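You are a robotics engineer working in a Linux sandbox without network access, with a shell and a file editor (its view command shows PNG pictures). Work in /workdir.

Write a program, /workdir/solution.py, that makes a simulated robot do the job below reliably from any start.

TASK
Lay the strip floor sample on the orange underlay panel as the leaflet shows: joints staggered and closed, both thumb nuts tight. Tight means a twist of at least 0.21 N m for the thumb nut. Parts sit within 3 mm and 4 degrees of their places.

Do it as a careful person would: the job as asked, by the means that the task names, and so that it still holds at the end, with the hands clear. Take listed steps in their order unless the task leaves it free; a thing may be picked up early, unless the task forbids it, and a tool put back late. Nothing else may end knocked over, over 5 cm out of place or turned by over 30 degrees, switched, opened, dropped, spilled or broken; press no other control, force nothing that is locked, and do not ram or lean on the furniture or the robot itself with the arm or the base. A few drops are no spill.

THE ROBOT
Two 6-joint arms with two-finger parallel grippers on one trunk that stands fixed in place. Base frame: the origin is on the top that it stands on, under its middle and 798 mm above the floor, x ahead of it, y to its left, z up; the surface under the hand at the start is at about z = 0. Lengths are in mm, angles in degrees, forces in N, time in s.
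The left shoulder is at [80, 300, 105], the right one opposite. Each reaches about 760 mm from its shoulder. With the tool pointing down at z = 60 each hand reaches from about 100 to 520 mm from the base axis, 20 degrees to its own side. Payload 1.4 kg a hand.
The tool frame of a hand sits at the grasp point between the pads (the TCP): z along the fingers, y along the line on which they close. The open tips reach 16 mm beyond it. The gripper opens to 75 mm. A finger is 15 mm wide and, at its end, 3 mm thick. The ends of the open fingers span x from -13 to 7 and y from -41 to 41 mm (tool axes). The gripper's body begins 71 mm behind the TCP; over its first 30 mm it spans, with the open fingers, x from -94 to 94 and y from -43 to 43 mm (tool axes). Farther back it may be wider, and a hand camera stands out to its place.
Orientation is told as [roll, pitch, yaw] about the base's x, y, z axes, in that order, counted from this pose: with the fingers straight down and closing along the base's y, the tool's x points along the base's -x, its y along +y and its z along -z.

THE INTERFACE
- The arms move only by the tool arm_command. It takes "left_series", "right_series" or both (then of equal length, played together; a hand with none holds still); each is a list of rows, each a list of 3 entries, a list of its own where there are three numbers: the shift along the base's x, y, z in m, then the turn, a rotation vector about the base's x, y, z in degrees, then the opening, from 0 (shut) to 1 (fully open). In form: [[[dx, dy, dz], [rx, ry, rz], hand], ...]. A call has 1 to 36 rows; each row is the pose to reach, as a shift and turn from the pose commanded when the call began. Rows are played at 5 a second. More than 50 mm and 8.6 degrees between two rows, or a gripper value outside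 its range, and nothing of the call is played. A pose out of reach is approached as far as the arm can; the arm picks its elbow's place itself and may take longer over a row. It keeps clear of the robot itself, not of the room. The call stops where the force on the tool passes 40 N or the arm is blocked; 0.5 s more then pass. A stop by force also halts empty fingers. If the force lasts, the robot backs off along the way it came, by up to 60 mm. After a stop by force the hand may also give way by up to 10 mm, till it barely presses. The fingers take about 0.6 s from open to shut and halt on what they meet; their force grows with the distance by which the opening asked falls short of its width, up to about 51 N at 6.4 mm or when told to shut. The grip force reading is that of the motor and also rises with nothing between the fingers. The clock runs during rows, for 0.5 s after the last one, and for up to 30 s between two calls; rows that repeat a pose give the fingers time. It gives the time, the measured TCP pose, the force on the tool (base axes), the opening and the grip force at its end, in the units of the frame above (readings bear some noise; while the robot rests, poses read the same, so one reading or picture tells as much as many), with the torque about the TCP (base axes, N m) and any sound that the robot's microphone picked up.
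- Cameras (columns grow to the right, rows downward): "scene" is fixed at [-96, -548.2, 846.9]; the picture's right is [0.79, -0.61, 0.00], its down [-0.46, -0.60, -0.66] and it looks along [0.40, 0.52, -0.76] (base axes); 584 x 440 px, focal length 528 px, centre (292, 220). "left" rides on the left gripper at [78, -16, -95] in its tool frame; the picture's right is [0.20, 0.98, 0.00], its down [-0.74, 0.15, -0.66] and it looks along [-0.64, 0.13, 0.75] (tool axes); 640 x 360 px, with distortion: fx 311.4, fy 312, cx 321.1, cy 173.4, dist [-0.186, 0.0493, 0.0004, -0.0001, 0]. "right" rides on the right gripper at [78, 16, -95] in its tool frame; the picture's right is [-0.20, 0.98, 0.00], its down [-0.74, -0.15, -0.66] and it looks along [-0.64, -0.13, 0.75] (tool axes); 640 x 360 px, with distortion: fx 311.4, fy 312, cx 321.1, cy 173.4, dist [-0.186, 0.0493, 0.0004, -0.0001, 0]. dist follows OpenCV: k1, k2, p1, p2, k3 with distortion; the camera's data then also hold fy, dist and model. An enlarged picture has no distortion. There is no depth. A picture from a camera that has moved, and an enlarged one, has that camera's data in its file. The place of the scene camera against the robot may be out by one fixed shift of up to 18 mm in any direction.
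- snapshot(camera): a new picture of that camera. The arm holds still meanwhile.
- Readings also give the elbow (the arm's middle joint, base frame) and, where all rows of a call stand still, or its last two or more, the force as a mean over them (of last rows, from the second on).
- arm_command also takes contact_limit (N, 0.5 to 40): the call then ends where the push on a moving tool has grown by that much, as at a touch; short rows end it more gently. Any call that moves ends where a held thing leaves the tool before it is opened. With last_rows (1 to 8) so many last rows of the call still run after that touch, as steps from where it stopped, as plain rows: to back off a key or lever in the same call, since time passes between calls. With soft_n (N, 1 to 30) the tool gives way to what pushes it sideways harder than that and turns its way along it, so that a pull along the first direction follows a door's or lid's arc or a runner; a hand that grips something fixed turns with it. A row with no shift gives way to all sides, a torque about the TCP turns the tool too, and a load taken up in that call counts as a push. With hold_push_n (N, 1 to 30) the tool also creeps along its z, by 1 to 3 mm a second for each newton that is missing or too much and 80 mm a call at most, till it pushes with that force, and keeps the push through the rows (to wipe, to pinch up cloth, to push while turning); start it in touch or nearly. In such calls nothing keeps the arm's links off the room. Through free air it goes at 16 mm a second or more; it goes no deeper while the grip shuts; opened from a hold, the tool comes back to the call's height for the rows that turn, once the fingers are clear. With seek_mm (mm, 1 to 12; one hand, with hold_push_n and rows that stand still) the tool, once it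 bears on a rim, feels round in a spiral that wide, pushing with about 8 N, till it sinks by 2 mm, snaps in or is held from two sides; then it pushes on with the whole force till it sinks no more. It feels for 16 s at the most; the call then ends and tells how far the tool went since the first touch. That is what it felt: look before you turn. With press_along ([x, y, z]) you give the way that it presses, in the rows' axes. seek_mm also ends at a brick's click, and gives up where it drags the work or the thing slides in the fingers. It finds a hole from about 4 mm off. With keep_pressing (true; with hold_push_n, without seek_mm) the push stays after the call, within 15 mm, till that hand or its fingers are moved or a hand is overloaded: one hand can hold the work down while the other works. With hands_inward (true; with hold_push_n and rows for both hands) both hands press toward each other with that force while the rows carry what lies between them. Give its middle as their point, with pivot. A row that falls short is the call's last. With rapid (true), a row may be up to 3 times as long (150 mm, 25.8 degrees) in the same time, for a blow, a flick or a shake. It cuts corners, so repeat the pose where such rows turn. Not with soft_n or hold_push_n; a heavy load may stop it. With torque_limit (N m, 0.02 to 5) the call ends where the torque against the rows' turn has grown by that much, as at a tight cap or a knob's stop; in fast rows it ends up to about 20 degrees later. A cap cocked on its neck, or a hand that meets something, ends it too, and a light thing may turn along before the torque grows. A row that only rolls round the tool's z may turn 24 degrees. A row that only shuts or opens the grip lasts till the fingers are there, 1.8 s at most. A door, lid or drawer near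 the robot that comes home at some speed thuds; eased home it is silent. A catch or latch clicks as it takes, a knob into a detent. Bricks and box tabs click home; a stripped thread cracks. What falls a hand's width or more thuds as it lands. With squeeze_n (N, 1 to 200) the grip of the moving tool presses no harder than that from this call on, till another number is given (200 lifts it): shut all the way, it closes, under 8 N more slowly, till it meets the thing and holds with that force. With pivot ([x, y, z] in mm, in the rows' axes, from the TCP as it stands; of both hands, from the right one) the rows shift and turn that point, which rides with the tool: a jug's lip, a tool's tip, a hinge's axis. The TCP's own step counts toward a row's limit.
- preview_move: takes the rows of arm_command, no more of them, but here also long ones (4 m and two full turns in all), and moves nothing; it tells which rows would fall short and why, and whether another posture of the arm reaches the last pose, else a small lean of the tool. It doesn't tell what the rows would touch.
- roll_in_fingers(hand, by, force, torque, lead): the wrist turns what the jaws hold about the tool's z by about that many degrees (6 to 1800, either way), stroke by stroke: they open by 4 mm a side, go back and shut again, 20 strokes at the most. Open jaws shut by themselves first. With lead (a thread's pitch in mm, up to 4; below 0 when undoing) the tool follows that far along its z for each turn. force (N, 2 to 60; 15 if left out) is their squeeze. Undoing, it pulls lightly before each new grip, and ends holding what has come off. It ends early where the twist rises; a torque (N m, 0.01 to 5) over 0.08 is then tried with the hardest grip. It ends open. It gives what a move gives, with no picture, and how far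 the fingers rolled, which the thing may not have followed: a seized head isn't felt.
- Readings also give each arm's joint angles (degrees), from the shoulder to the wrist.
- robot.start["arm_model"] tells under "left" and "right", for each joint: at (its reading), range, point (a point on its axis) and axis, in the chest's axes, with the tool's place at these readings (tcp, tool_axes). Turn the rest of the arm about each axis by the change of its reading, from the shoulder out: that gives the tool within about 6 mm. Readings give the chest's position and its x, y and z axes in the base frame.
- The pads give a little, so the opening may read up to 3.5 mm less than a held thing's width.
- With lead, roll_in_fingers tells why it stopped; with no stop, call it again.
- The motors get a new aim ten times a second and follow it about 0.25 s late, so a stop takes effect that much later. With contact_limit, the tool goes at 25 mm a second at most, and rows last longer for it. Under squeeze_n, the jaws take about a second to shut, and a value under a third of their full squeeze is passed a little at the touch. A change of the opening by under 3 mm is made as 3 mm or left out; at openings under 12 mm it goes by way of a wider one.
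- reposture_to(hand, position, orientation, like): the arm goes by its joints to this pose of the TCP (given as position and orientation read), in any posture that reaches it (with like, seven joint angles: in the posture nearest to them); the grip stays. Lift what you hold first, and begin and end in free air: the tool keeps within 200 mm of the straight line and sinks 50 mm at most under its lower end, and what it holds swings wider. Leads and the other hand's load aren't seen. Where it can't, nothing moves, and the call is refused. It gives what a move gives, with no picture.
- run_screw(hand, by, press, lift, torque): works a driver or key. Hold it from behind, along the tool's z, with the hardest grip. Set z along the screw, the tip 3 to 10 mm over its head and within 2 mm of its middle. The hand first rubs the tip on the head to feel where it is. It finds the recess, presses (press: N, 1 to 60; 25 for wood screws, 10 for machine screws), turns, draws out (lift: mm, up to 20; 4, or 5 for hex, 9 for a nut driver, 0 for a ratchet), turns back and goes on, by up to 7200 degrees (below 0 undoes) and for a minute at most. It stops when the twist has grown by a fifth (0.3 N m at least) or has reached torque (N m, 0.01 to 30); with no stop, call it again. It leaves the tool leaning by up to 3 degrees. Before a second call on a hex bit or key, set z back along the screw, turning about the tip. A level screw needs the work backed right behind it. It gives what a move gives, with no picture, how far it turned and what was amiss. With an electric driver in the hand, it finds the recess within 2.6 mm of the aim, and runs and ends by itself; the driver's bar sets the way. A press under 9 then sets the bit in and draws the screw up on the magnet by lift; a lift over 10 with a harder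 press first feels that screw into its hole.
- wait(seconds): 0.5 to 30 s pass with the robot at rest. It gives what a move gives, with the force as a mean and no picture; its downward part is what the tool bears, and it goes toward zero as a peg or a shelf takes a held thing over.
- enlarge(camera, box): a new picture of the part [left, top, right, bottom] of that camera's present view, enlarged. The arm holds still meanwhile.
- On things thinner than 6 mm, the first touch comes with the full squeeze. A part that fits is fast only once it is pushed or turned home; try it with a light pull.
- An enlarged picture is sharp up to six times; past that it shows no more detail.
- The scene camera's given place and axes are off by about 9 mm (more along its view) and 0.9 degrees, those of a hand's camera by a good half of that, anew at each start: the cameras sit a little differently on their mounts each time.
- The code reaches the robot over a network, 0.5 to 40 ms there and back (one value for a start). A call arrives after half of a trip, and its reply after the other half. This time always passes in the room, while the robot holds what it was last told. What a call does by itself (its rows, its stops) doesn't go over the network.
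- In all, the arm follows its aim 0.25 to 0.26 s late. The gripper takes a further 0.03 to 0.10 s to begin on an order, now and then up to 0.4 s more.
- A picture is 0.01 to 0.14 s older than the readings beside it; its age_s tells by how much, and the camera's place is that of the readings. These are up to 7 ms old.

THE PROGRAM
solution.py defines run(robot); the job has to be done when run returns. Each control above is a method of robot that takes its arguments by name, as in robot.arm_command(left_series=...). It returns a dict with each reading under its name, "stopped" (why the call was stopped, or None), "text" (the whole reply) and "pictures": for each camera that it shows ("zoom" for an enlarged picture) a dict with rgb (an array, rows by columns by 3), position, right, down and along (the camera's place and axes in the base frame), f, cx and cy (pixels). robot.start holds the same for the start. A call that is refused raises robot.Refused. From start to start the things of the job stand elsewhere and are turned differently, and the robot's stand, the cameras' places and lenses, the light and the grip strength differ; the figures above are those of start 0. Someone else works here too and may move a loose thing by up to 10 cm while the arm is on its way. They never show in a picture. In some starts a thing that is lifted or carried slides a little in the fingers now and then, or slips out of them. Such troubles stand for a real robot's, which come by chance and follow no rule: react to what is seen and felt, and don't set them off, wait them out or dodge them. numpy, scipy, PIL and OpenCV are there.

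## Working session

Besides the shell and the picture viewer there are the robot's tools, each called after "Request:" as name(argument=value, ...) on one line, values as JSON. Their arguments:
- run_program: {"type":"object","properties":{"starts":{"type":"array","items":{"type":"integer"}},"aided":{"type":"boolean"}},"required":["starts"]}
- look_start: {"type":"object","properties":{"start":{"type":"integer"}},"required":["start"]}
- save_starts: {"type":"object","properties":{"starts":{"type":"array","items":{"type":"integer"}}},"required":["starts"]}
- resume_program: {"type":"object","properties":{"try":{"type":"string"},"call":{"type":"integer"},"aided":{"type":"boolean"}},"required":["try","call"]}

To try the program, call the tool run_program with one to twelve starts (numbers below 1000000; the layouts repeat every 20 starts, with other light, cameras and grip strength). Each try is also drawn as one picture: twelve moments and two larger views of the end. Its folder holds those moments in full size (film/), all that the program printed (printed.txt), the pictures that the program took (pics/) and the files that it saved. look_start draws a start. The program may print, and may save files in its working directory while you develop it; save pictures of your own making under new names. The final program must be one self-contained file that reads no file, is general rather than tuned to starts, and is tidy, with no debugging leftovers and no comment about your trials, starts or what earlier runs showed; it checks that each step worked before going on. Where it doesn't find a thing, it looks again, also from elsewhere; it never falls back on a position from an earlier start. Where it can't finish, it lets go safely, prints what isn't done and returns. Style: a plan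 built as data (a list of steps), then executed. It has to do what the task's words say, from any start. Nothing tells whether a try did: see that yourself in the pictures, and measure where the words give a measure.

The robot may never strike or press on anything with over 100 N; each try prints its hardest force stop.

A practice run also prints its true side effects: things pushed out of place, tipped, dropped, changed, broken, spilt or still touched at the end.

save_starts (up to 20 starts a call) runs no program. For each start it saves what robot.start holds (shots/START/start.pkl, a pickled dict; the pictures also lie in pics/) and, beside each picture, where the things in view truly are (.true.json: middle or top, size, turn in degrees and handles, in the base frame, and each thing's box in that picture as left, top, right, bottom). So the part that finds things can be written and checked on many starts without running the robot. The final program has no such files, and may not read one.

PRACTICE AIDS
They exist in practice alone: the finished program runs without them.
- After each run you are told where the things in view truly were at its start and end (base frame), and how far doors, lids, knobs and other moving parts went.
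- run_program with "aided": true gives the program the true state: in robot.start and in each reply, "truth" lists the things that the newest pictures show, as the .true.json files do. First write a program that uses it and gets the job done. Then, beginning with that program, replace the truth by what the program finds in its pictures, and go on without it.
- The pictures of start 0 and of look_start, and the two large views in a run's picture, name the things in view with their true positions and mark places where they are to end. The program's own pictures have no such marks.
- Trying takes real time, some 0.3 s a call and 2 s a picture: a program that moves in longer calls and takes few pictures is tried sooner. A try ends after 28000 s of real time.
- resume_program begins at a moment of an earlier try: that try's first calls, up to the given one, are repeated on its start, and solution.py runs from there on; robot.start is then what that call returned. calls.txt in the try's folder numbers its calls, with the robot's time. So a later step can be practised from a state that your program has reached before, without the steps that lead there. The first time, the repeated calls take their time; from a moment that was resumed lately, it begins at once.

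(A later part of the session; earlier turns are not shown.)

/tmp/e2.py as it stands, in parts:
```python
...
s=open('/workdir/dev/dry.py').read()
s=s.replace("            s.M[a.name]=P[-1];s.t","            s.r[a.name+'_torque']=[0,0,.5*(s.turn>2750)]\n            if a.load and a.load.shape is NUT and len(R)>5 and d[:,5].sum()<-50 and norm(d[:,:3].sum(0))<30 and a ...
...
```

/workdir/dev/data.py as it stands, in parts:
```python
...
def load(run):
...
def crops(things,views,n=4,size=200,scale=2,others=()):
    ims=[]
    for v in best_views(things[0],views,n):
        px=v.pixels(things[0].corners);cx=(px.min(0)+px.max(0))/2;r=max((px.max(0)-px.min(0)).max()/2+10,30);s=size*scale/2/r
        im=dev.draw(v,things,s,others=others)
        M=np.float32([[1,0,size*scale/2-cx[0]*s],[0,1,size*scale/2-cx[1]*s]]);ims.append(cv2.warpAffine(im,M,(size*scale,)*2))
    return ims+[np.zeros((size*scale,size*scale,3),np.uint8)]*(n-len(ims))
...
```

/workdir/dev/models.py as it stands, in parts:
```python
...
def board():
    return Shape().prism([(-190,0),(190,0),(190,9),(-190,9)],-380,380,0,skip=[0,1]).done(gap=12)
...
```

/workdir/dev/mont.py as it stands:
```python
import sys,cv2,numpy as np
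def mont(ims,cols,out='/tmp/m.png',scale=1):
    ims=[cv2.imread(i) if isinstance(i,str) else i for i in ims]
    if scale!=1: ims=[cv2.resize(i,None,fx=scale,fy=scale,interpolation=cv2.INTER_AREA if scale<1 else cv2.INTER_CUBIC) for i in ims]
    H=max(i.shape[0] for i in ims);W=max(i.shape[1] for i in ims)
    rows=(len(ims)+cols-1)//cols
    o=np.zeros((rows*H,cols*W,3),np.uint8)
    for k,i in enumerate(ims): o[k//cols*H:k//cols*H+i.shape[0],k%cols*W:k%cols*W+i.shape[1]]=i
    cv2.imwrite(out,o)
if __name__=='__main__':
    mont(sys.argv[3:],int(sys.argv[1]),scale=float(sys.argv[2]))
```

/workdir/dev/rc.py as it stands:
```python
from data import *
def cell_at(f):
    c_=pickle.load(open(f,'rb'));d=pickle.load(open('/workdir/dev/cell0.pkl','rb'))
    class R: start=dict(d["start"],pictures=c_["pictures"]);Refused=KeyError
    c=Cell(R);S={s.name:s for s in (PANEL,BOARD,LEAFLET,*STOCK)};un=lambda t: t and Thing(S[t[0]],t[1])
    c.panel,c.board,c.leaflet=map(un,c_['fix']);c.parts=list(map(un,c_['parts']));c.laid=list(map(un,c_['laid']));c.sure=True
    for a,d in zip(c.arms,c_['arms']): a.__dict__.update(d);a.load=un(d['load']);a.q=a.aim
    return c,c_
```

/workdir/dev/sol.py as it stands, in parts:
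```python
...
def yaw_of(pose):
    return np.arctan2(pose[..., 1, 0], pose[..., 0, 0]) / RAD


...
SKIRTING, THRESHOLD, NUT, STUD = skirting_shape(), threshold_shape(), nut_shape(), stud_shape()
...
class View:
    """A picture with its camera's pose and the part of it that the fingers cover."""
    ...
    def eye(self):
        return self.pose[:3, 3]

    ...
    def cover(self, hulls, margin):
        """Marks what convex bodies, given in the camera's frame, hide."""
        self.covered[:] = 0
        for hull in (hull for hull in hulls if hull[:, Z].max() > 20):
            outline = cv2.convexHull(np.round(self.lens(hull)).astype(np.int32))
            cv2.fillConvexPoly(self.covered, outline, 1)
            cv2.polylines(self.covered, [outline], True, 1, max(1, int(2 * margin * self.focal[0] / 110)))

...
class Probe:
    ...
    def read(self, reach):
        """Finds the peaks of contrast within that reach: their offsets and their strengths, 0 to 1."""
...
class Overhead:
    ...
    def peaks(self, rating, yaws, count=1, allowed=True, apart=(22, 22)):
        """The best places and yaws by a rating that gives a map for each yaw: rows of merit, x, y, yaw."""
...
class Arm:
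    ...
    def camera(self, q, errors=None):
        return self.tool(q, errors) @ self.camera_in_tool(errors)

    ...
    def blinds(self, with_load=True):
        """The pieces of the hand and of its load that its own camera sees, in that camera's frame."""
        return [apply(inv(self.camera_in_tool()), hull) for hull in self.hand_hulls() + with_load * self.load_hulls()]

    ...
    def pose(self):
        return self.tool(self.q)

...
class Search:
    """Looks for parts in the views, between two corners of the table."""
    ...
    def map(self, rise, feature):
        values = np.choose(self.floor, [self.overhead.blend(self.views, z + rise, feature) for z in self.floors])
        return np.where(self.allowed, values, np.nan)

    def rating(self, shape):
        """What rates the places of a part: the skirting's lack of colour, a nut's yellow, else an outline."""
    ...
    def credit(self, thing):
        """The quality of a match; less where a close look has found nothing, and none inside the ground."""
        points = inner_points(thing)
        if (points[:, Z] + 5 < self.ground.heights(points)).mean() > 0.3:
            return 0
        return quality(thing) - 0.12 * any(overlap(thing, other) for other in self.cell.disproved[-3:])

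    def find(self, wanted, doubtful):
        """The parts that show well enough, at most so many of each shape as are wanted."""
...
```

```bash
cd /workdir; f(){ sed -n "$2" runs/023_start$1/log.txt | grep -v "^ *\(glide\|settle\)" | sed -E 's/ +/ /g; s/np.float64//g' | cut -c1-330; echo ------; }; f 209 '406,505p'; f 214 '423,489p'; f 209 '611,660p'; f 218 '586,600p'
```

```text
CHECKPOINT call 416 skirting t 833.4
STEP skirting
move skirting left 26.2 True [ 76. 16.5 25. -90. -0. 0. ]
[79] inspect skirting s0.86 e[0.45 0.5 ] n181 [-1.47 3.76 1.21 -1.56 0.13 -0.05] t 842.1
move skirting left 26.2 True [ 76. 16.5 25. -90. -0. 0. ]
[80] last skirting s0.98 e[0.33 0.78] n35 [ 0.23 -0.85 -0.1 0.25 0.14 -0.59] t 846.5
width 49.6 59.3
[81] held skirting s0.86 e[0.33 0.67] n21 [ 0.82 -0.68 0.15 0.5 -0.05 0.05] t 858.6
move skirting left 4.6 False [-55.07 0. 31.06 0. -36. 0. ]
[82] inspect skirting s0.56 e[0.22 0.33] n164 [-1.36 19.07 9.17 89.82 3.74 4.15] t 878.1
TROUBLE skirting the skirting isn't where it was
[83] refind panel s0.76 e[0.74 0.82] n1470 [-0.45 0.1 -0.06 -0.07 0.08 0.08] t 921.5
stock [('thr', 348.0, -407.0, 17.0, -178, (0.85)), ('thu', 576.0, 189.0, 6.0, 0, (0.83)), ('thu', 367.0, -313.0, 14.0, 0, (0.85))]
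[84] refind panel s0.78 e[0.75 0.84] n1382 [-0.29 0.23 -0.35 -0.07 0.23 0.03] t 949.8
stock [('thr', 348.0, -407.0, 16.0, -178, (0.84)), ('thu', 576.0, 189.0, 7.0, 0, (0.81)), ('thu', 367.0, -313.0, 14.0, 0, (0.82))]
[85] refind panel s0.77 e[0.8 0.8] n1477 [-0.27 -0.41 -0.28 0.07 0.2 0.05] t 973.3
stock [('thr', 348.0, -406.0, 16.0, -178, (0.84)), ('thu', 576.0, 189.0, 6.0, 0, (0.8)), ('thu', 367.0, -313.0, 13.0, 0, (0.84))]
[86] refind panel s0.79 e[0.72 0.83] n1401 [-0.02 0.11 -0.32 0.09 0.22 0.01] t 996.4
stock [('thr', 348.0, -406.0, 17.0, -178, (0.84)), ('thu', 576.0, 189.0, 6.0, 0, (0.8)), ('thu', 367.0, -313.0, 13.0, 0, (0.84))]
[87] refind panel s0.79 e[0.72 0.83] n1401 [ 0. 0. -0.32 0.1 0.22 -0. ] t 996.4
TROUBLE skirting no skirting is to be found
[88] refind panel s0.71 e[0.63 0.78] n1397 [ 0.42 -0.1 0.53 0.02 0.06 0. ] t 1051.6
stock [('thr', 348.0, -407.0, 17.0, -178, (0.87)), ('thu', 574.0, 190.0, 8.0, 0, (0.75)), ('thu', 367.0, -313.0, 14.0, 0, (0.81))]
[89] refind panel s0.74 e[0.57 0.84] n1505 [ 0.02 0.12 0.03 0.08 0.12 -0.01] t 1083.1
stock [('thr', 348.0, -407.0, 17.0, -178, (0.88)), ('thu', 574.0, 190.0, 9.0, 0, (0.76)), ('thu', 367.0, -314.0, 14.0, 0, (0.81))]
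[90] refind panel s0.76 e[0.54 0.85] n1531 [-0.03 0.09 -0.2 0.04 0.14 -0.02] t 1108.5
stock [('thr', 348.0, -407.0, 16.0, -178, (0.86)), ('thu', 575.0, 189.0, 7.0, 0, (0.76)), ('thu', 367.0, -314.0, 14.0, 0, (0.8))]
[91] refind panel s0.76 e[0.54 0.85] n1531 [ 0. 0. -0.19 0.04 0.14 -0. ] t 1133.8
stock [('thr', 348.0, -407.0, 16.0, -178, (0.85)), ('thu', 574.0, 189.0, 8.0, 0, (0.82)), ('thu', 367.0, -314.0, 15.0, 0, (0.8)), ('ski', 461.0, 19.0, 66.0, 35, (0.85))]
move skirting left 26.2 True [ 77.04 9.43 25. -89.91 4.71 -4.71]
[92] inspect skirting s0.66 e[0.74 0.45] n212 [-0.42 -4.19 1.1 -7.29 0.05 0.2 ] t 1152.5
move skirting left 23.8 True [ 79.04 17.26 25. -89.19 14.13 -14.13]
[93] last skirting s0.72 e[0.33 0.68] n49 [ 1.26 -0.25 1.1 0.11 -0.24 0.2 ] t 1156.6
width 49.8 59.7
[94] held skirting s0.86 e[0.33 0.74] n19 [-2.2 1.6 -2.19 0.11 -1.5 0.36] t 1171.7
move skirting left 6.9 False [-80.07 0. 31.06 0. -36. 0. ]
[95] inspect skirting s0.30 e[0.21 0.37] n454 [ 4.59 7.92 -1.11 -0.53 -0.67 178.4 ] t 1191.4
TROUBLE skirting the skirting isn't where it was
[96] refind panel s0.78 e[0.67 0.78] n1387 [ 0.45 -0.09 0.03 0.06 0.08 -0.09] t 1221.0
stock [('thr', 348.0, -407.0, 16.0, -178, (0.83)), ('thu', 574.0, 189.0, 8.0, 0, (0.83)), ('thu', 367.0, -314.0, 15.0, 0, (0.73)), ('ski', 381.0, 3.0, 60.0, -152, (0.78))]
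move skirting left 24.3 True [ 94.98 9.65 25. -88.56 18.82 -18.82]
[97] inspect skirting s0.86 e[0.82 0.87] n230 [ 0.52 1.31 1.63 0.44 0.06 -0.22] t 1242.5
move skirting left 23.5 True [ 94.98 9.65 25. -88.56 18.82 -18.82]
[98] last skirting s0.99 e[0.33 0.79] n35 [-0.79 0.2 0.99 -0.05 0.18 0.15] t 1246.1
width 49.6 59.8
[99] held skirting s0.86 e[0.33 0.73] n19 [-0.49 -0.44 0.51 0.06 -0.22 -0.29] t 1263.0
move skirting left 9.2 False [-80.07 0. 31.06 0. -36. 0. ]
[100] inspect skirting s0.86 e[0.69 0.66] n400 [ 0.13 -0.71 -2.1 -0.59 -0.2 0.09] t 1283.6
move skirting left 8.7 False [-80.07 0. 31.06 0. -36. 0. ]
[101] last skirting s0.84 e[0.78 0.65] n197 [ 0.12 0.15 1.46 0.12 -0.1 -0.18] t 1287.1
width 21.6 59.8
sighting 1.04 [-50. 25. 25.]
[102] panel panel s0.83 e[0.8 0.68] n141 [ 1.11 -1.59 1.64 0.07 -0.1 -0.15] t 1306.8
[103] held skirting s0.69 e[0.85 0.36] n81 [1.24 0.35 0.07 0.14 0.04 0.23] t 1306.8
TRUE skirting board [ -1.1 110. 75. ] 0.0 1 panel [384.0, -68.0] -89.0
[104] held skirting s0.69 e[0.85 0.34] n81 [ 0.2 0.05 0.17 0.01 -0.17 0.01] t 1314.9
on pins at [-0.67 -1.3 1.06 -0.57 0.34 -0.02]
TRUE skirting board [ -1.1 111. 67. ] 0.0 1 panel [384.0, -68.0] -89.0
TRUE skirting board [ -1.1 111. 66. ] 0.0 0 panel [384.0, -68.0] -89.0
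[105] panel panel s0.64 e[0.87 0.53] n34 [-0.92 -0.18 0.53 0.08 -0.09 0.01] t 1324.5
[106] laid skirting s0.93 e[0.74 0.82] n201 [ 0.47 -2.04 1.37 0.27 0.02 -0.14] t 1324.5
laid at [ 0.47 -2.04 1.37 0.27 0.02 -0.14]
TRUE skirting board [ -1.1 111. 66. ] 0.0 0 panel [384.0, -68.0] -89.0
CHECKPOINT call 650 threshold bar t 1325.6
------
CHECKPOINT call 424 skirting t 845.0
STEP skirting
move skirting left 26.0 True [-77.14 -8.58 25. 89.19 -14.13 -14.13]
[88] inspect skirting s0.63 e[0.59 0.8 ] n364 [-2.44 -1.05 -0.82 -0.08 0.02 -0.64] t 854.1
move skirting left 26.1 True [-77.14 -8.58 25. 89.19 -14.13 -14.13]
[89] last skirting s0.20 e[0.18 0.22] n188 [-0.05 -0.48 -1.28 0.31 1.36 0.07] t 859.1
TROUBLE skirting the skirting isn't where it was
[90] refind panel s0.86 e[0.88 0.85] n1339 [-0.28 0.01 0.14 0.14 0.2 -0.02] t 900.7
stock [('thr', 379.0, -366.0, 16.0, 0, (0.82)), ('thu', 593.0, 195.0, 7.0, -180, (0.81)), ('thu', 535.0, -441.0, 7.0, 90, (0.74)), ('ski', 278.0, 460.0, 12.0, -3, (0.73))]
move skirting left 25.9 True [ -77.04 -7.63 25. -6.51 -124.19 124.19]
[91] inspect skirting s0.85 e[0.76 0.67] n180 [ 0.58 0.59 47.68 179.38 -0.31 -0.22] t 914.0
move skirting left 25.2 True [ 78.06 9.69 25. -89.64 9.42 -9.42]
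[92] last skirting s0.71 e[0.33 0.69] n36 [-1.11 -0.6 2.17 0.07 0.03 -0.45] t 921.6
width 49.5 50.7
[93] held skirting s0.67 e[0.33 0.67] n21 [ 0.93 -0.08 2.93 0.32 -0.84 0.01] t 934.5
move skirting left 7.5 False [-80.07 0. 31.06 0. -36. 0. ]
[94] inspect skirting s0.19 e[0.13 0.22] n207 [ -1.94 -20.73 5.34 1.18 126.33 127.06] t 954.9
TROUBLE skirting the skirting isn't where it was
[95] refind panel s0.70 e[0.72 0.56] n1449 [-0.92 0.13 0.96 -0.14 0.18 0.21] t 996.2
stock [('thr', 380.0, -366.0, 16.0, 0, (0.66)), ('thu', 591.0, 194.0, 11.0, 180, (0.82)), ('thu', 535.0, -442.0, 8.0, 91, (0.7)), ('ski', 301.0, 119.0, 21.0, 15, (0.88))]
move skirting left 27.9 True [ 78.06 9.69 25. -89.64 9.42 -9.42]
[96] inspect skirting s0.97 e[0.87 0.85] n187 [-0.52 -0.93 -0.52 -0.88 -0.02 -0.25] t 1011.3
move skirting left 27.6 True [ 78.06 9.69 25. -89.64 9.42 -9.42]
[97] last skirting s0.99 e[0.33 0.79] n35 [-1.38 0.21 0.47 0.02 -0.22 0.08] t 1016.5
width 49.8 50.7
[98] held skirting s0.78 e[0.33 0.78] n20 [ 0.62 -0.15 0.9 0.45 0.48 0.3 ] t 1028.0
move skirting left 7.4 False [-80.07 0. 31.06 0. -36. 0. ]
[99] inspect skirting s0.80 e[0.79 0.82] n442 [-0.12 -5.39 -1.73 0.3 -0.87 2.08] t 1041.5
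move skirting left 6.9 False [-80.07 0. 31.06 0. -36. 0. ]
[100] last skirting s0.85 e[0.76 0.5 ] n175 [ 0.25 0.2 0.68 -0.11 -0.03 -0.04] t 1044.8
width 21.4 50.8
sighting 1.04 [-50. 25. 25.]
[101] panel panel s0.83 e[0.85 0.69] n131 [ 0.84 0.8 1.12 -0.05 -0.16 -0.28] t 1062.2
[102] held skirting s0.85 e[0.87 0.33] n68 [ 0.21 0.06 -0.09 0.29 0.13 -0.23] t 1062.2
TRUE skirting board [ 0. 110. 75.] 0.0 1 panel [392.0, -50.0] -90.0
[103] held skirting s0.85 e[0.87 0.33] n67 [ 0.21 0.03 0.41 0.12 -0.33 -0.05] t 1072.8
on pins at [-0.63 -1.39 0.74 -0.46 0.05 -0.11]
TRUE skirting board [ -1. 111. 66.] 0.0 1 panel [392.0, -50.0] -90.0
TRUE skirting board [ 0. 111. 66.] 0.0 0 panel [392.0, -50.0] -90.0
[104] panel panel s0.76 e[0.8 0.75] n27 [ 1.01 0.64 0.78 0.09 -0.07 0.16] t 1083.7
[105] laid skirting s0.93 e[0.7 0.78] n212 [ 0.05 -1.58 0.13 0.36 0.39 -0.36] t 1083.7
laid at [ 0.05 -1.58 0.13 0.36 0.39 -0.36]
TRUE skirting board [ 0. 111. 66.] 0.0 0 panel [392.0, -50.0] -90.0
CHECKPOINT call 548 threshold bar t 1084.8
------
CHECKPOINT call 780 right thumb nut t 1628.1
STEP right thumb nut
move thumb nut left 7.1 False [ -5.07 0. 20.56 0. -36. 0. ]
[128] inspect thumb nut s0.55 e[0.33 0.33] n113 [ 0.09 -0.66 1.44 -0.02 -0.33 -0.13] t 1643.1
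move thumb nut left 7.1 False [ -5.07 0. 20.56 0. -36. 0. ]
[129] last thumb nut s0.94 e[0.33 0.33] n51 [ 0.86 2.45 0.41 -0.06 0.56 0.05] t 1646.6
width 26.9 60.2
sighting 1.11 [25. 0. 14.]
[130] stud stud s0.82 e[0.5 0.33] n31 [ 3.08 1.77 0.19 -0. -0. 0. ] t 1660.0
[131] held thumb nut s0.91 e[0.33 0.33] n38 [-1.07 -0.07 0.35 0.19 0.7 -0. ] t 1660.0
TRUE thumb nut [ 90.3 -99.6 55. ] -68.0 0 panel [384.0, -67.0] -89.0
TRUE thumb nut [ -89.8 -100.4 48. ] 93.0 0 panel [384.0, -67.0] -89.0
TRUE thumb nut [ 90.3 -99.6 55. ] -68.0 0 panel [384.0, -67.0] -89.0
TRUE thumb nut [ -89.8 -100.4 48. ] 93.0 0 panel [384.0, -67.0] -89.0
first turn 135.0 [-2.3, -0.3, -0.7] [ -4.5 -0.28 -1.08 -0.32 0.86 -135.97]
TRUE thumb nut [ 90.3 -99.6 55. ] 156.0 0 panel [384.0, -67.0] -89.0
TRUE thumb nut [ -89.8 -100.4 48. ] 93.0 0 panel [384.0, -67.0] -89.0
TROUBLE right thumb nut the way is out of the left arm's reach
[132] refind panel s0.77 e[0.84 0.67] n746 [2.16 4.88 0.89 0.01 0.08 2.27] t 1742.4
stock [('thu', 292.0, -164.0, 64.0, -132, (0.73))]
strokes right 225 [ -1.44 -1.44 21.43 7.07 2.93 -134.85]
[133] nut thumb nut s0.78 e[0.33 0.33] n59 [ 1.07 -1.73 0.13 -0.01 0. 0. ] 48.0 t 1745.5
stroke 0 224.5 [-0.03, 0.01, 0.02] 26.7 None
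stroke 1 224.8 [-0.26, 0.07, 0.03] 26.9 None
[134] nut thumb nut s0.83 e[0.33 0.33] n56 [ 0.02 -0.17 0.26 0.01 -0.01 -0. ] 46.7 t 1780.6
stroke 2 224.4 [-0.16, -0.1, 0.02] 26.9 None
stroke 3 224.7 [-0.04, -0.06, 0.05] 26.9 None
[135] nut thumb nut s0.83 e[0.33 0.33] n55 [-0.14 -0.3 0.24 -0. -0.06 -0. ] 45.4 t 1815.5
stroke 4 225.1 [-0.11, -0.07, 0.07] 26.7 None
------
CHECKPOINT call 688 right thumb nut t 1417.8
STEP right thumb nut
move thumb nut left 12.7 True [ -2.14 0. 20.88 0. -18. 0. ]
[117] inspect thumb nut s0.53 e[0.33 0.33] n104 [ 0.35 3.38 0.56 7.3 -1.41 0.31] t 1428.0
TROUBLE right thumb nut the thumb nut isn't where it was
[118] refind panel s0.81 e[0.9 0.87] n863 [-0.68 0.84 1.23 -0. 0.06 0.04] t 1467.5
stock [('thu', 563.0, 339.0, 15.0, 0, (0.79))]
move thumb nut left 13.4 True [ -2.14 0. 20.88 0. -18. 0. ]
[119] inspect thumb nut s0.73 e[0.33 0.33] n105 [-0.03 2.2 0.3 2.79 0.99 0.01] t 1483.4
move thumb nut left 13.2 True [ -2.14 0. 20.88 0. -18. 0. ]
[120] last thumb nut s0.84 e[0.33 0.33] n53 [ 1.25 -2.41 0.5 -0.42 -0.44 0.01] t 1488.3
width 28.9 59.7
------
```

```bash
cd /workdir/runs; python3 ../dev/mont.py 4 0.42 023_start209/n08[12]_* 023_start209/n09[45]_* 023_start209/n099_* 023_start209/n100_* 023_start214/n08[89]_* 023_start214/n09[3489]_*; sed -n '406,424p;447,461p;466,478p' 023_start209/log.txt | cut -c1-140; sed -n '434,448p;452,464p' 023_start214/log.txt | cut -c1-140
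```

```text
CHECKPOINT call 416 skirting t 833.4
STEP skirting
move skirting left 26.2 True [ 76.   16.5  25.  -90.   -0.    0. ]
[79] inspect skirting s0.86 e[0.45 0.5 ] n181 [-1.47  3.76  1.21 -1.56  0.13 -0.05] t 842.1
move skirting left 26.2 True [ 76.   16.5  25.  -90.   -0.    0. ]
[80] last skirting s0.98 e[0.33 0.78] n35 [ 0.23 -0.85 -0.1   0.25  0.14 -0.59] t 846.5
   glide left [ 0.55  0.21  0.05  0.07  0.21 -0.09] [1.9, -0.2, 0.1]
   glide left [ 0.24  0.33  0.93 -0.02  0.01 -0.09] [-0.9, -0.1, -0.1]
width 49.6 59.3
   glide left [-2.12 -1.65  1.36 -0.13  0.59 -0.09] [2.9, 0.6, -1.2]
[81] held skirting s0.86 e[0.33 0.67] n21 [ 0.82 -0.68  0.15  0.5  -0.05  0.05] t 858.6
   glide left [-0.06 -0.47 -2.9   0.39  0.17  0.  ] [0.0, -0.4, 0.7]
   settle left [-0.32 -0.19 -2.89  0.01 -0.02 -0.22]
   settle left [-0.45  0.25 -2.78  0.3   0.12  0.1 ]
   settle left [-0.15 -0.57 -2.86  0.2   0.08 -0.01]
   glide left [-0.08  1.18  6.37 -0.54 -0.46 -0.05] [2.7, -0.1, -1.7]
move skirting left 4.6 False [-55.07   0.    31.06   0.   -36.     0.  ]
[82] inspect skirting s0.56 e[0.22 0.33] n164 [-1.36 19.07  9.17 89.82  3.74  4.15] t 878.1
TROUBLE skirting the skirting isn't where it was
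   glide left [ 1.56 -0.56  1.43  0.04 -0.34 -0.11] [-3.1, 0.8, -0.1]
   glide left [ 0.88  0.03  2.03  0.04 -0.35 -0.  ] [1.9, 0.3, -1.0]
   settle left [-0.72 -0.27 -3.78 -0.01  0.58  0.14]
   settle left [ 0.18  0.62  0.93 -0.05 -0.38 -0.08]
width 49.8 59.7
   glide left [-0.52 -0.59  2.88 -0.39  0.22  0.16] [-2.5, 0.7, -2.0]
[94] held skirting s0.86 e[0.33 0.74] n19 [-2.2   1.6  -2.19  0.11 -1.5   0.36] t 1171.7
   glide left [ 0.46 -0.06 -2.23  0.2   0.33  0.15] [-1.2, -0.1, 0.1]
   settle left [-0.13  0.23 -2.27  0.08  0.32  0.04]
   settle left [-0.34  0.14 -2.23  0.19  0.33  0.15]
   settle left [-0.14  0.23 -1.92  0.04 -0.09  0.04]
   glide left [-0.86 -0.09  4.71 -0.12 -0.54 -0.11] [0.9, -0.3, -0.3]
move skirting left 6.9 False [-80.07   0.    31.06   0.   -36.     0.  ]
[95] inspect skirting s0.30 e[0.21 0.37] n454 [  4.59   7.92  -1.11  -0.53  -0.67 178.4 ] t 1191.4
TROUBLE skirting the skirting isn't where it was
move skirting left 23.5 True [ 94.98   9.65  25.   -88.56  18.82 -18.82]
[98] last skirting s0.99 e[0.33 0.79] n35 [-0.79  0.2   0.99 -0.05  0.18  0.15] t 1246.1
   glide left [ 0.53 -1.04 -3.56  0.24  0.38  0.15] [0.0, 0.1, -0.2]
   glide left [ 0.01 -0.32  0.13 -0.01  0.03  0.09] [0.4, -1.1, -0.3]
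width 49.6 59.8
   glide left [ 1.97  0.76  5.64 -0.37 -0.7   0.13] [0.0, 0.8, -1.3]
[99] held skirting s0.86 e[0.33 0.73] n19 [-0.49 -0.44  0.51  0.06 -0.22 -0.29] t 1263.0
   glide left [ 1.01  1.16 -2.4   0.18 -0.02  0.35] [0.3, -0.3, 1.2]
   settle left [-0.41  0.53 -2.16  0.3  -0.01  0.06]
   settle left [ 0.11 -0.07 -2.41  0.05 -0.03  0.04]
   settle left [-0.36 -0.05 -1.86 -0.19 -0.14  0.13]
   glide left [-0.39 -0.19  4.19  0.01  0.1  -0.2 ] [1.5, 0.1, -2.4]
move skirting left 9.2 False [-80.07   0.    31.06   0.   -36.     0.  ]
move skirting left 25.2 True [ 78.06   9.69  25.   -89.64   9.42  -9.42]
[92] last skirting s0.71 e[0.33 0.69] n36 [-1.11 -0.6   2.17  0.07  0.03 -0.45] t 921.6
   glide left [ 0.47 -0.86 -1.58  0.06  0.13  0.08] [-0.1, 0.5, 0.4]
   glide left [ 0.63  0.24 -0.1   0.05  0.04 -0.02] [0.3, 1.0, 0.0]
width 49.5 50.7
   glide left [-2.35 -0.89  5.49 -0.21  0.46 -0.06] [0.6, -0.4, -1.7]
[93] held skirting s0.67 e[0.33 0.67] n21 [ 0.93 -0.08  2.93  0.32 -0.84  0.01] t 934.5
   glide left [-0.34 -0.75 -4.63  0.36  0.05  0.11] [0.1, -0.1, 1.3]
   settle left [-0.45 -0.54 -4.6   0.23  0.12  0.21]
   settle left [-0.14 -0.24 -4.42  0.33  0.15  0.21]
   settle left [-0.24  0.06 -4.42  0.33  0.15  0.21]
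   glide left [ 0.03  2.67  8.56 -0.55 -0.16 -0.32] [0.6, -0.3, 0.6]
move skirting left 7.5 False [-80.07   0.    31.06   0.   -36.     0.  ]
[94] inspect skirting s0.19 e[0.13 0.22] n207 [ -1.94 -20.73   5.34   1.18 126.33 127.06] t 954.9
TROUBLE skirting the skirting isn't where it was
[96] inspect skirting s0.97 e[0.87 0.85] n187 [-0.52 -0.93 -0.52 -0.88 -0.02 -0.25] t 1011.3
move skirting left 27.6 True [ 78.06   9.69  25.   -89.64   9.42  -9.42]
[97] last skirting s0.99 e[0.33 0.79] n35 [-1.38  0.21  0.47  0.02 -0.22  0.08] t 1016.5
   glide left [-0.31 -0.57 -0.36  0.11  0.15 -0.21] [0.7, -0.2, -0.1]
   glide left [ 0.37  0.26  0.05  0.05 -0.07  0.11] [0.7, -0.6, -0.1]
width 49.8 50.7
   glide left [-2.74 -0.36  5.1  -0.28  0.46  0.16] [1.0, -1.0, -1.8]
[98] held skirting s0.78 e[0.33 0.78] n20 [ 0.62 -0.15  0.9   0.45  0.48  0.3 ] t 1028.0
   glide left [ 0.39  0.49 -0.94  0.41 -0.52  0.1 ] [0.1, 0.1, -0.3]
   glide left [-1.31  0.4   2.56 -0.35 -0.1  -0.22] [0.2, 0.4, -0.4]
move skirting left 7.4 False [-80.07   0.    31.06   0.   -36.     0.  ]
[99] inspect skirting s0.80 e[0.79 0.82] n442 [-0.12 -5.39 -1.73  0.3  -0.87  2.08] t 1041.5
move skirting left 6.9 False [-80.07   0.    31.06   0.   -36.     0.  ]
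```

View /tmp/m.png

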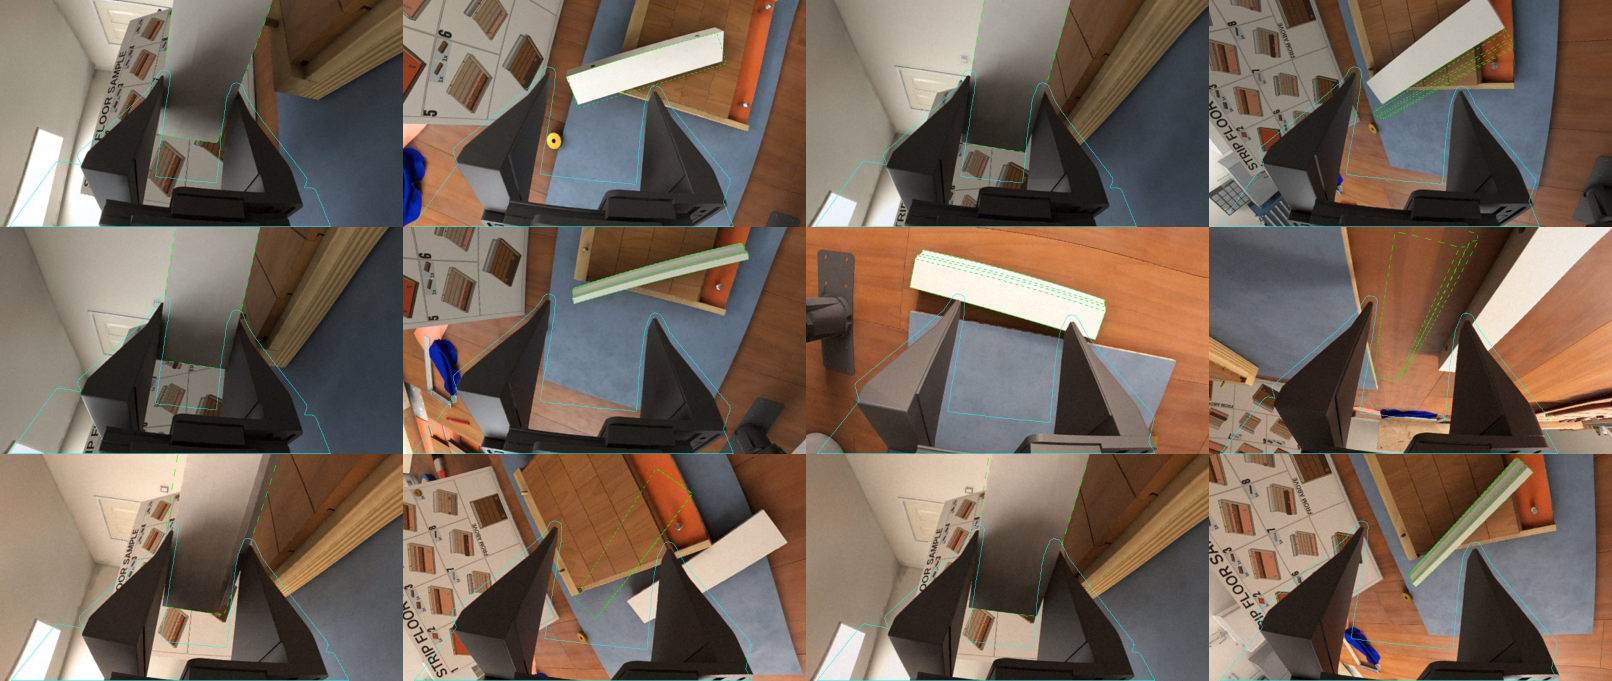

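```bash
cd /workdir/runs/023_start209; ls pics | wc -l; ls pics | head -8; cat pics/010*.json | head -c 1200; echo; sed -n '410,425p' calls.txt | cut -c1-200; ls | grep -v "^n[0-9]"
```

```text
440
000_left.json
000_left.png
000_right.json
000_right.png
000_scene.json
000_scene.png
008_left.json
008_left.png

410 824.8 s arm_command
411 827.7 s arm_command
412 828.6 s arm_command
413 829.5 s arm_command
414 832.4 s arm_command
415 832.4 s snapshot
416 833.4 s wait
417 837.5 s arm_command
418 840.3 s arm_command
419 840.3 s snapshot
420 842.1 s arm_command
421 842.1 s snapshot
422 846.5 s arm_command
423 846.5 s snapshot
424 847.6 s arm_command
425 850.4 s arm_command
calls.txt
ck_0064.pkl
ck_0105.pkl
ck_0145.pkl
ck_0182.pkl
ck_0225.pkl
ck_0258.pkl
ck_0291.pkl
ck_0349.pkl
ck_0416.pkl
ck_0650.pkl
ck_0692.pkl
ck_0780.pkl
film
film.png
log.txt
mot.pkl
pics
printed.txt
solution.pycat: 'pics/010*.json': No such file or directory
```

```bash
cd /workdir/runs/023_start209; ls pics | sed -n '200,290p' | grep json | tr '\n' ' '; echo; cat pics/008_left.json | tr -d ' \n' | head -c 1200; echo; cat pics/000_left.json | tr -d ' \n' | head -c 900; python3 -c "
import pickle;m=pickle.load(open('mot.pkl','rb'));print(len(m),m[5])"
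```

```text
490_left.json 496_left.json 498_left.json 501_left.json 503_left.json 506_left.json 509_right.json 511_right.json 513_right.json 515_right.json 517_right.json 520_left.json 523_left.json 526_right.json 528_right.json 531_left.json 533_left.json 536_right.json 538_right.json 541_left.json 543_left.json 547_right.json 549_right.json 555_left.json 557_left.json 559_left.json 561_left.json 564_left.json 567_right.json 569_right.json 571_right.json 573_right.json 577_right.json 580_left.json 582_left.json 585_right.json 587_right.json 590_left.json 592_left.json 596_right.json 598_right.json 601_left.json 603_left.json 606_right.json 608_right.json 
{"position":[357.1,385.7,434.5],"right":[0.9349,-0.1489,0.3223],"down":[-0.1377,-0.9889,-0.0571],"along":[0.3272,0.009,-0.9449],"f":311.4,"cx":321.1,"cy":173.4,"fy":312.0,"dist":[-0.186,0.0493,0.0004,-0.0001,0],"model":"radial","age_s":0.022}
{"position":[321.5,281.5,210.9],"right":[-0.2033,0.9791,0.0004],"down":[0.7527,0.156,0.6397],"along":[0.6264,0.1303,-0.7686],"f":311.4,"cx":321.1,"cy":173.4,"fy":312.0,"dist":[-0.186,0.0493,0.0004,-0.0001,0],"model":"radial","age_s":0.018}668 {'arm': 'left', 'rows': array([[   4.1525869 ,   -5.25037237,   64.65075797,   77.55080489,
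         -32.90588396, -111.32402924],
       [  11.67026553,   -6.40371015,   68.41804193,   76.15046602,
         -34.38943778, -110.71671132],
       [  19.22654976,   -7.56297068,   72.20467205,   74.74293598,
         -35.88061011, -110.10627464],
       [  26.83199095,   -8.72977271,   76.01593587,   73.32624933,
         -37.38148317, -109.4918668 ],
       [  26.83199095,   -8.72977271,   76.01593587,   73.32624933,
         -37.38148317, -109.4918668 ],
       [  26.83199095,   -8.72977271,   76.01593587,   73.32624933,
         -37.38148317, -109.4918668 ]]), 'q': array([  26.95918445,   -8.99160819,   76.86955379,   72.66604761,
        -37.21418337, -109.47192883]), 'force': [-0.1, 0.1, 0.9], 'torque': [-0.03, 0.01, 0.05], 'opt': {}, 'stopped': None, 'clock': 21.0, 'load': False, 'width': 75.0}
```

```bash
cd /workdir/dev; export OMP_NUM_THREADS=1 OPENBLAS_NUM_THREADS=1; cat >> rc.py <<'E'
def run_views(run,c,first,last):
    """views of a run's calls first..last, posed with the cell's calibration"""
    import os,cv2
    M=pickle.load(open(run+'/mot.pkl','rb'));T={int(l.split()[0]):float(l.split()[1]) for l in open(run+'/calls.txt') if l.split()[0].isdigit()}
    V=[]
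    for f in sorted(glob.glob(run+'/pics/*.json'),key=lambda f:int(os.path.basename(f).split('_')[0])):
        n,name=os.path.basename(f)[:-5].split('_')[:2];n=int(n)
        if not first<=n<=last or name not in('left','right'): continue
        a=c.arms[name=='right'];m=[m for m in M if m['arm']==name and m['clock']<=T[n]+.06][-1]
        pic=dict(json.load(open(f)),rgb=cv2.imread(f[:-5]+'.png')[:,:,::-1])
        a.width=m['width'];a.drift=np.eye(4);v=View(pic,a.camera(m['q']));v.arm,v.q,v.n,v.t,v.width=a,m['q'],n,T[n],m['width'];v.cover(a.blinds(False),2);V.append(v)
    return V
def ck_before(run,call):
    return [f for f in sorted(glob.glob(run+'/ck_*.pkl')) if int(f[-8:-4])<=call][-1]
E
cat > t1.py <<'E'
from rc import *
import os,time
os.chdir('/tmp')
run='/workdir/runs/023_start209'
c,k=cell_at(ck_before(run,450))
V=[v for v in run_views(run,c,430,520) if 879<v.t<997]
print(len(V),[v.n for v in V])
c.parts=[p for p in c.parts if p.shape is not SKIRTING]
m=c.board.centre;low, high = np.array([110, m[Y] - 600, 0]), m + (370, 600, 0)
t=time.time();s=Search(c,V,low,high,True);f=s.find({SKIRTING:1},[]);print(time.time()-t,[(p.centre,p.score) for p in f])
for p in dev.G['cand']: print(p.merit,p.centre,yaw_of(p.pose),p.pose[2,:3],p.score,p.ends,s.credit(p))
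print(s.overhead.peaks(s.rating(SKIRTING),range(0,180,3),5,s.allowed,(30,22)))
white = s.map(24, lambda red, green, blue: green * np.clip(1.4 - np.abs((blue - red) / (red + green + blue) + 0.045) / 0.06, 0, 1))
cv2.imwrite('/tmp/w.png',np.nan_to_num(white))
ims=[]
for p in dev.G['cand'][:2]: ims.append(np.hstack(crops([p],V,4,200,2)))
cv2.imwrite('/tmp/m.png',np.vstack(ims))
E
python3 t1.py
```

```text
10 [441, 446, 458, 465, 469, 471, 474, 480, 488, 490]
4.639988899230957 []
89.85559844970703 [ 191.74 -395.78   16.94] 69.55132277613382 [0.04 1.   0.06] 0.3477871248711307 [np.float64(0.3458946287545872), np.float64(0.1887080603377025)] 0.3182475926044166
72.38166809082031 [ 165.13 -416.32   30.5 ] -110.83105124205446 [-0.06  0.02  1.  ] 0.3274746930457174 [np.float64(0.3333333333333333), np.float64(0.27979082057785376)] 0.3274746930457174
[(np.float64(89.85559844970703), np.float64(178.0), np.float64(-387.2375531286543), np.float64(69.0)), (np.float64(72.38166809082031), np.float64(166.0), np.float64(-415.2375531286543), np.float64(66.0)), (np.float64(71.8741455078125), np.float64(220.0), np.float64(-351.2375531286543), np.float64(36.0)), (np.float64(69.0938949584961), np.float64(464.0), np.float64(362.7624468713457), np.float64(105.0)), (np.float64(66.92549896240234), np.float64(442.0), np.float64(462.7624468713457), np.float64(72.0))][ WARN:0@7.900] global loadsave.cpp:1063 imwrite_ Unsupported depth image for selected encoder is fallbacked to CV_8U.
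```

View /tmp/m.png

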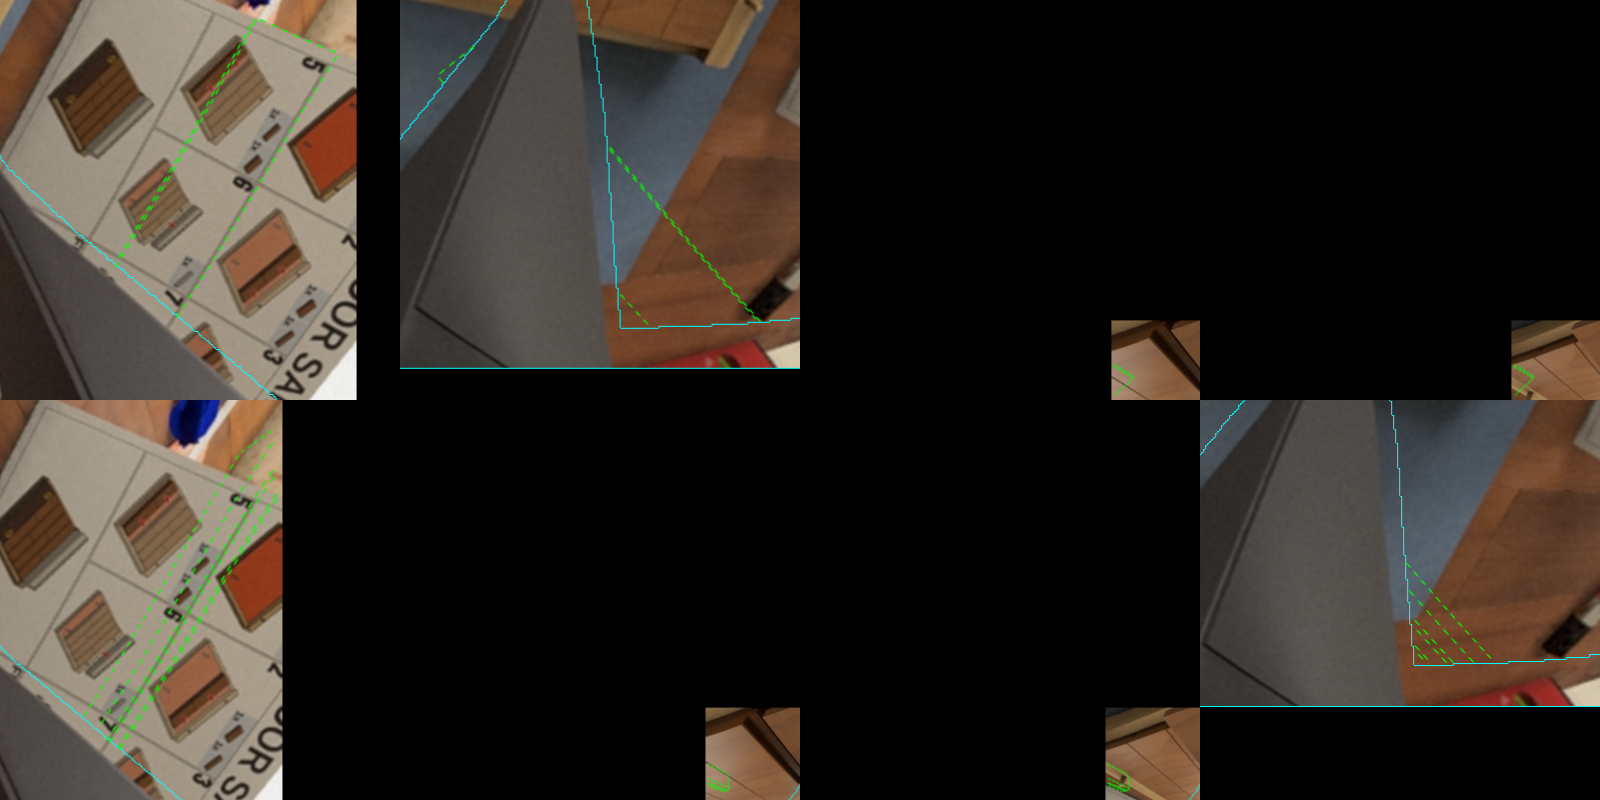

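```bash
cd /workdir/runs/023_start209; grep snapshot calls.txt | awk '{printf "%s ",$1}' | cut -c1-1500; echo; ls pics | grep json | sed 's/.json//' | tr '\n' ' ' | cut -c1-2500; grep -c snapshot calls.txt;  ls pics | grep -c json; awk '{print $4}' calls.txt | sort | uniq -c
```

```text
6 8 10 12 14 16 18 20 22 24 26 28 31 33 35 37 39 41 43 45 47 49 51 53 56 58 61 63 67 69 71 77 84 97 104 108 110 112 118 126 136 144 147 149 151 157 164 173 181 186 188 190 197 205 217 224 228 230 232 240 247 257 261 263 265 271 279 290 293 295 297 305 311 313 315 322 329 338 348 352 354 356 362 369 371 373 381 389 392 397 408 415 419 421 423 429 437 439 445 447 449 451 454 457 459 461 463 465 468 470 473 475 478 480 483 485 488 490 493 495 501 503 505 507 510 513 515 517 519 522 525 527 530 532 535 537 540 542 545 547 550 552 555 557 559 567 575 577 583 585 587 589 591 594 596 598 600 602 605 607 609 616 624 626 628 637 640 642 644 649 653 655 657 663 669 671 673 677 684 691 694 696 698 704 710 712 714 720 731 742 753 764 779 783 785 787 794 805 807 809 819 821 823 825 827 830 832 834 836 838 840 851 862 873 884 901 906 

000_left 000_right 000_scene 008_left 011_left 013_left 015_left 018_left 020_left 023_left 025_left 028_left 030_left 033_left 035_left 039_right 042_right 044_right 046_right 049_right 051_right 054_right 056_right 059_right 061_right 064_right 066_right 071_left 073_left 077_right 080_right 086_left 088_left 090_left 097_left 106_left 121_left 129_left 134_right 136_right 139_right 146_right 155_right 166_right 175_right 179_right 181_right 183_right 190_right 197_right 207_right 216_right 222_left 224_left 226_left 234_left 243_left 256_right 263_right 268_left 270_left 272_left 280_left 288_left 299_left 303_right 305_right 307_right 314_right 322_right 334_right 337_right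 339_right 341_right 350_right 356_right 358_right 360_right 367_right 375_right 384_right 395_right 399_left 401_left 403_left 410_left 417_right 419_right 421_right 430_right 438_right 441_right 446_right 458_right 465_right 469_left 471_left 474_left 480_left 488_left 490_left 496_left 498_left 501_left 503_left 506_left 509_right 511_right 513_right 515_right 517_right 520_left 523_left 526_right 528_right 531_left 533_left 536_right 538_right 541_left 543_left 547_right 549_right 555_left 557_left 559_left 561_left 564_left 567_right 569_right 571_right 573_right 577_right 580_left 582_left 585_right 587_right 590_left 592_left 596_right 598_right 601_left 603_left 606_right 608_right 611_left 613_left 615_left 624_left 632_left 634_left 640_left 642_left 644_left 646_left 648_left 651_right 653_right 655_right 657_right 659_right 663_left 665_left 667_left 674_left 682_left 684_left 686_left 696_left 699_left 701_left 703_left 708_left 712_right 714_right 716_right 722_right 728_right 730_right 733_right 737_right 744_right 751_right 754_right 756_right 758_right 764_right 771_right 773_right 775_right 781_right 792_right 804_right 815_right 827_right 842_right 846_left 848_left 850_left 857_left 869_left 871_left 873_left 883_left 885_left 887_left 889_left 891_left 894_right 896_right 898_right 900_right 902_right 904_right 916_right 927_right 938_right 950_right 967_right 972_scene 
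217
220
    668 arm_command
     10 reposture_to
    217 snapshot
     11 wait
```

```bash
cd /workdir/dev; export OMP_NUM_THREADS=1 OPENBLAS_NUM_THREADS=1; python3 - <<'E'
s=open('rc.py').read()
a=s.index("    V=[]\n    for f in sorted(glob.glob(run+'/pics");b=s.index("        if not first<=n")
s=s[:a]+'''    V=[];S=[int(l.split()[0]) for l in open(run+'/calls.txt') if 'snapshot' in l]
    F=sorted((f for f in glob.glob(run+'/pics/*.json') if '/000_' not in f),key=lambda f:int(os.path.basename(f).split('_')[0]))
    for n,f in zip(S[-len(F):],F):
        name=os.path.basename(f)[:-5].split('_')[1]
'''+s[b:]
open('rc.py','w').write(s)
E
python3 t1.py 2>&1 | sed 's/np.float64//g'
```

```text
[ WARN:0@13.461] global loadsave.cpp:1063 imwrite_ Unsupported depth image for selected encoder is fallbacked to CV_8U.
22 [445, 447, 449, 451, 454, 457, 459, 461, 463, 465, 468, 470, 473, 475, 478, 480, 483, 485, 488, 490, 493, 495]
8.759643316268921 []
131.84933471679688 [461.95  18.12  65.06] -145.02099900905 [-0.    0.83 -0.56] 0.9042597211732647 [(0.806187165769195), (0.7969396800287619)] 0.9005997006010134
114.70738983154297 [461.99  18.05  64.73] -144.95763821688666 [-0.    0.84 -0.54] 0.8942863655428764 [(0.7473405311163707), (0.8090754090534514)] 0.8708134483296236
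[((131.84933471679688), (468.0), (22.762446871345674), (33.0)), ((114.70738983154297), (442.0), (6.762446871345674), (33.0)), ((105.00821685791016), (418.0), (-11.237553128654326), (36.0)), ((100.72505187988281), (624.0), (-649.2375531286543), (0.0)), ((94.68246459960938), (496.0), (36.762446871345674), (30.0))]
```

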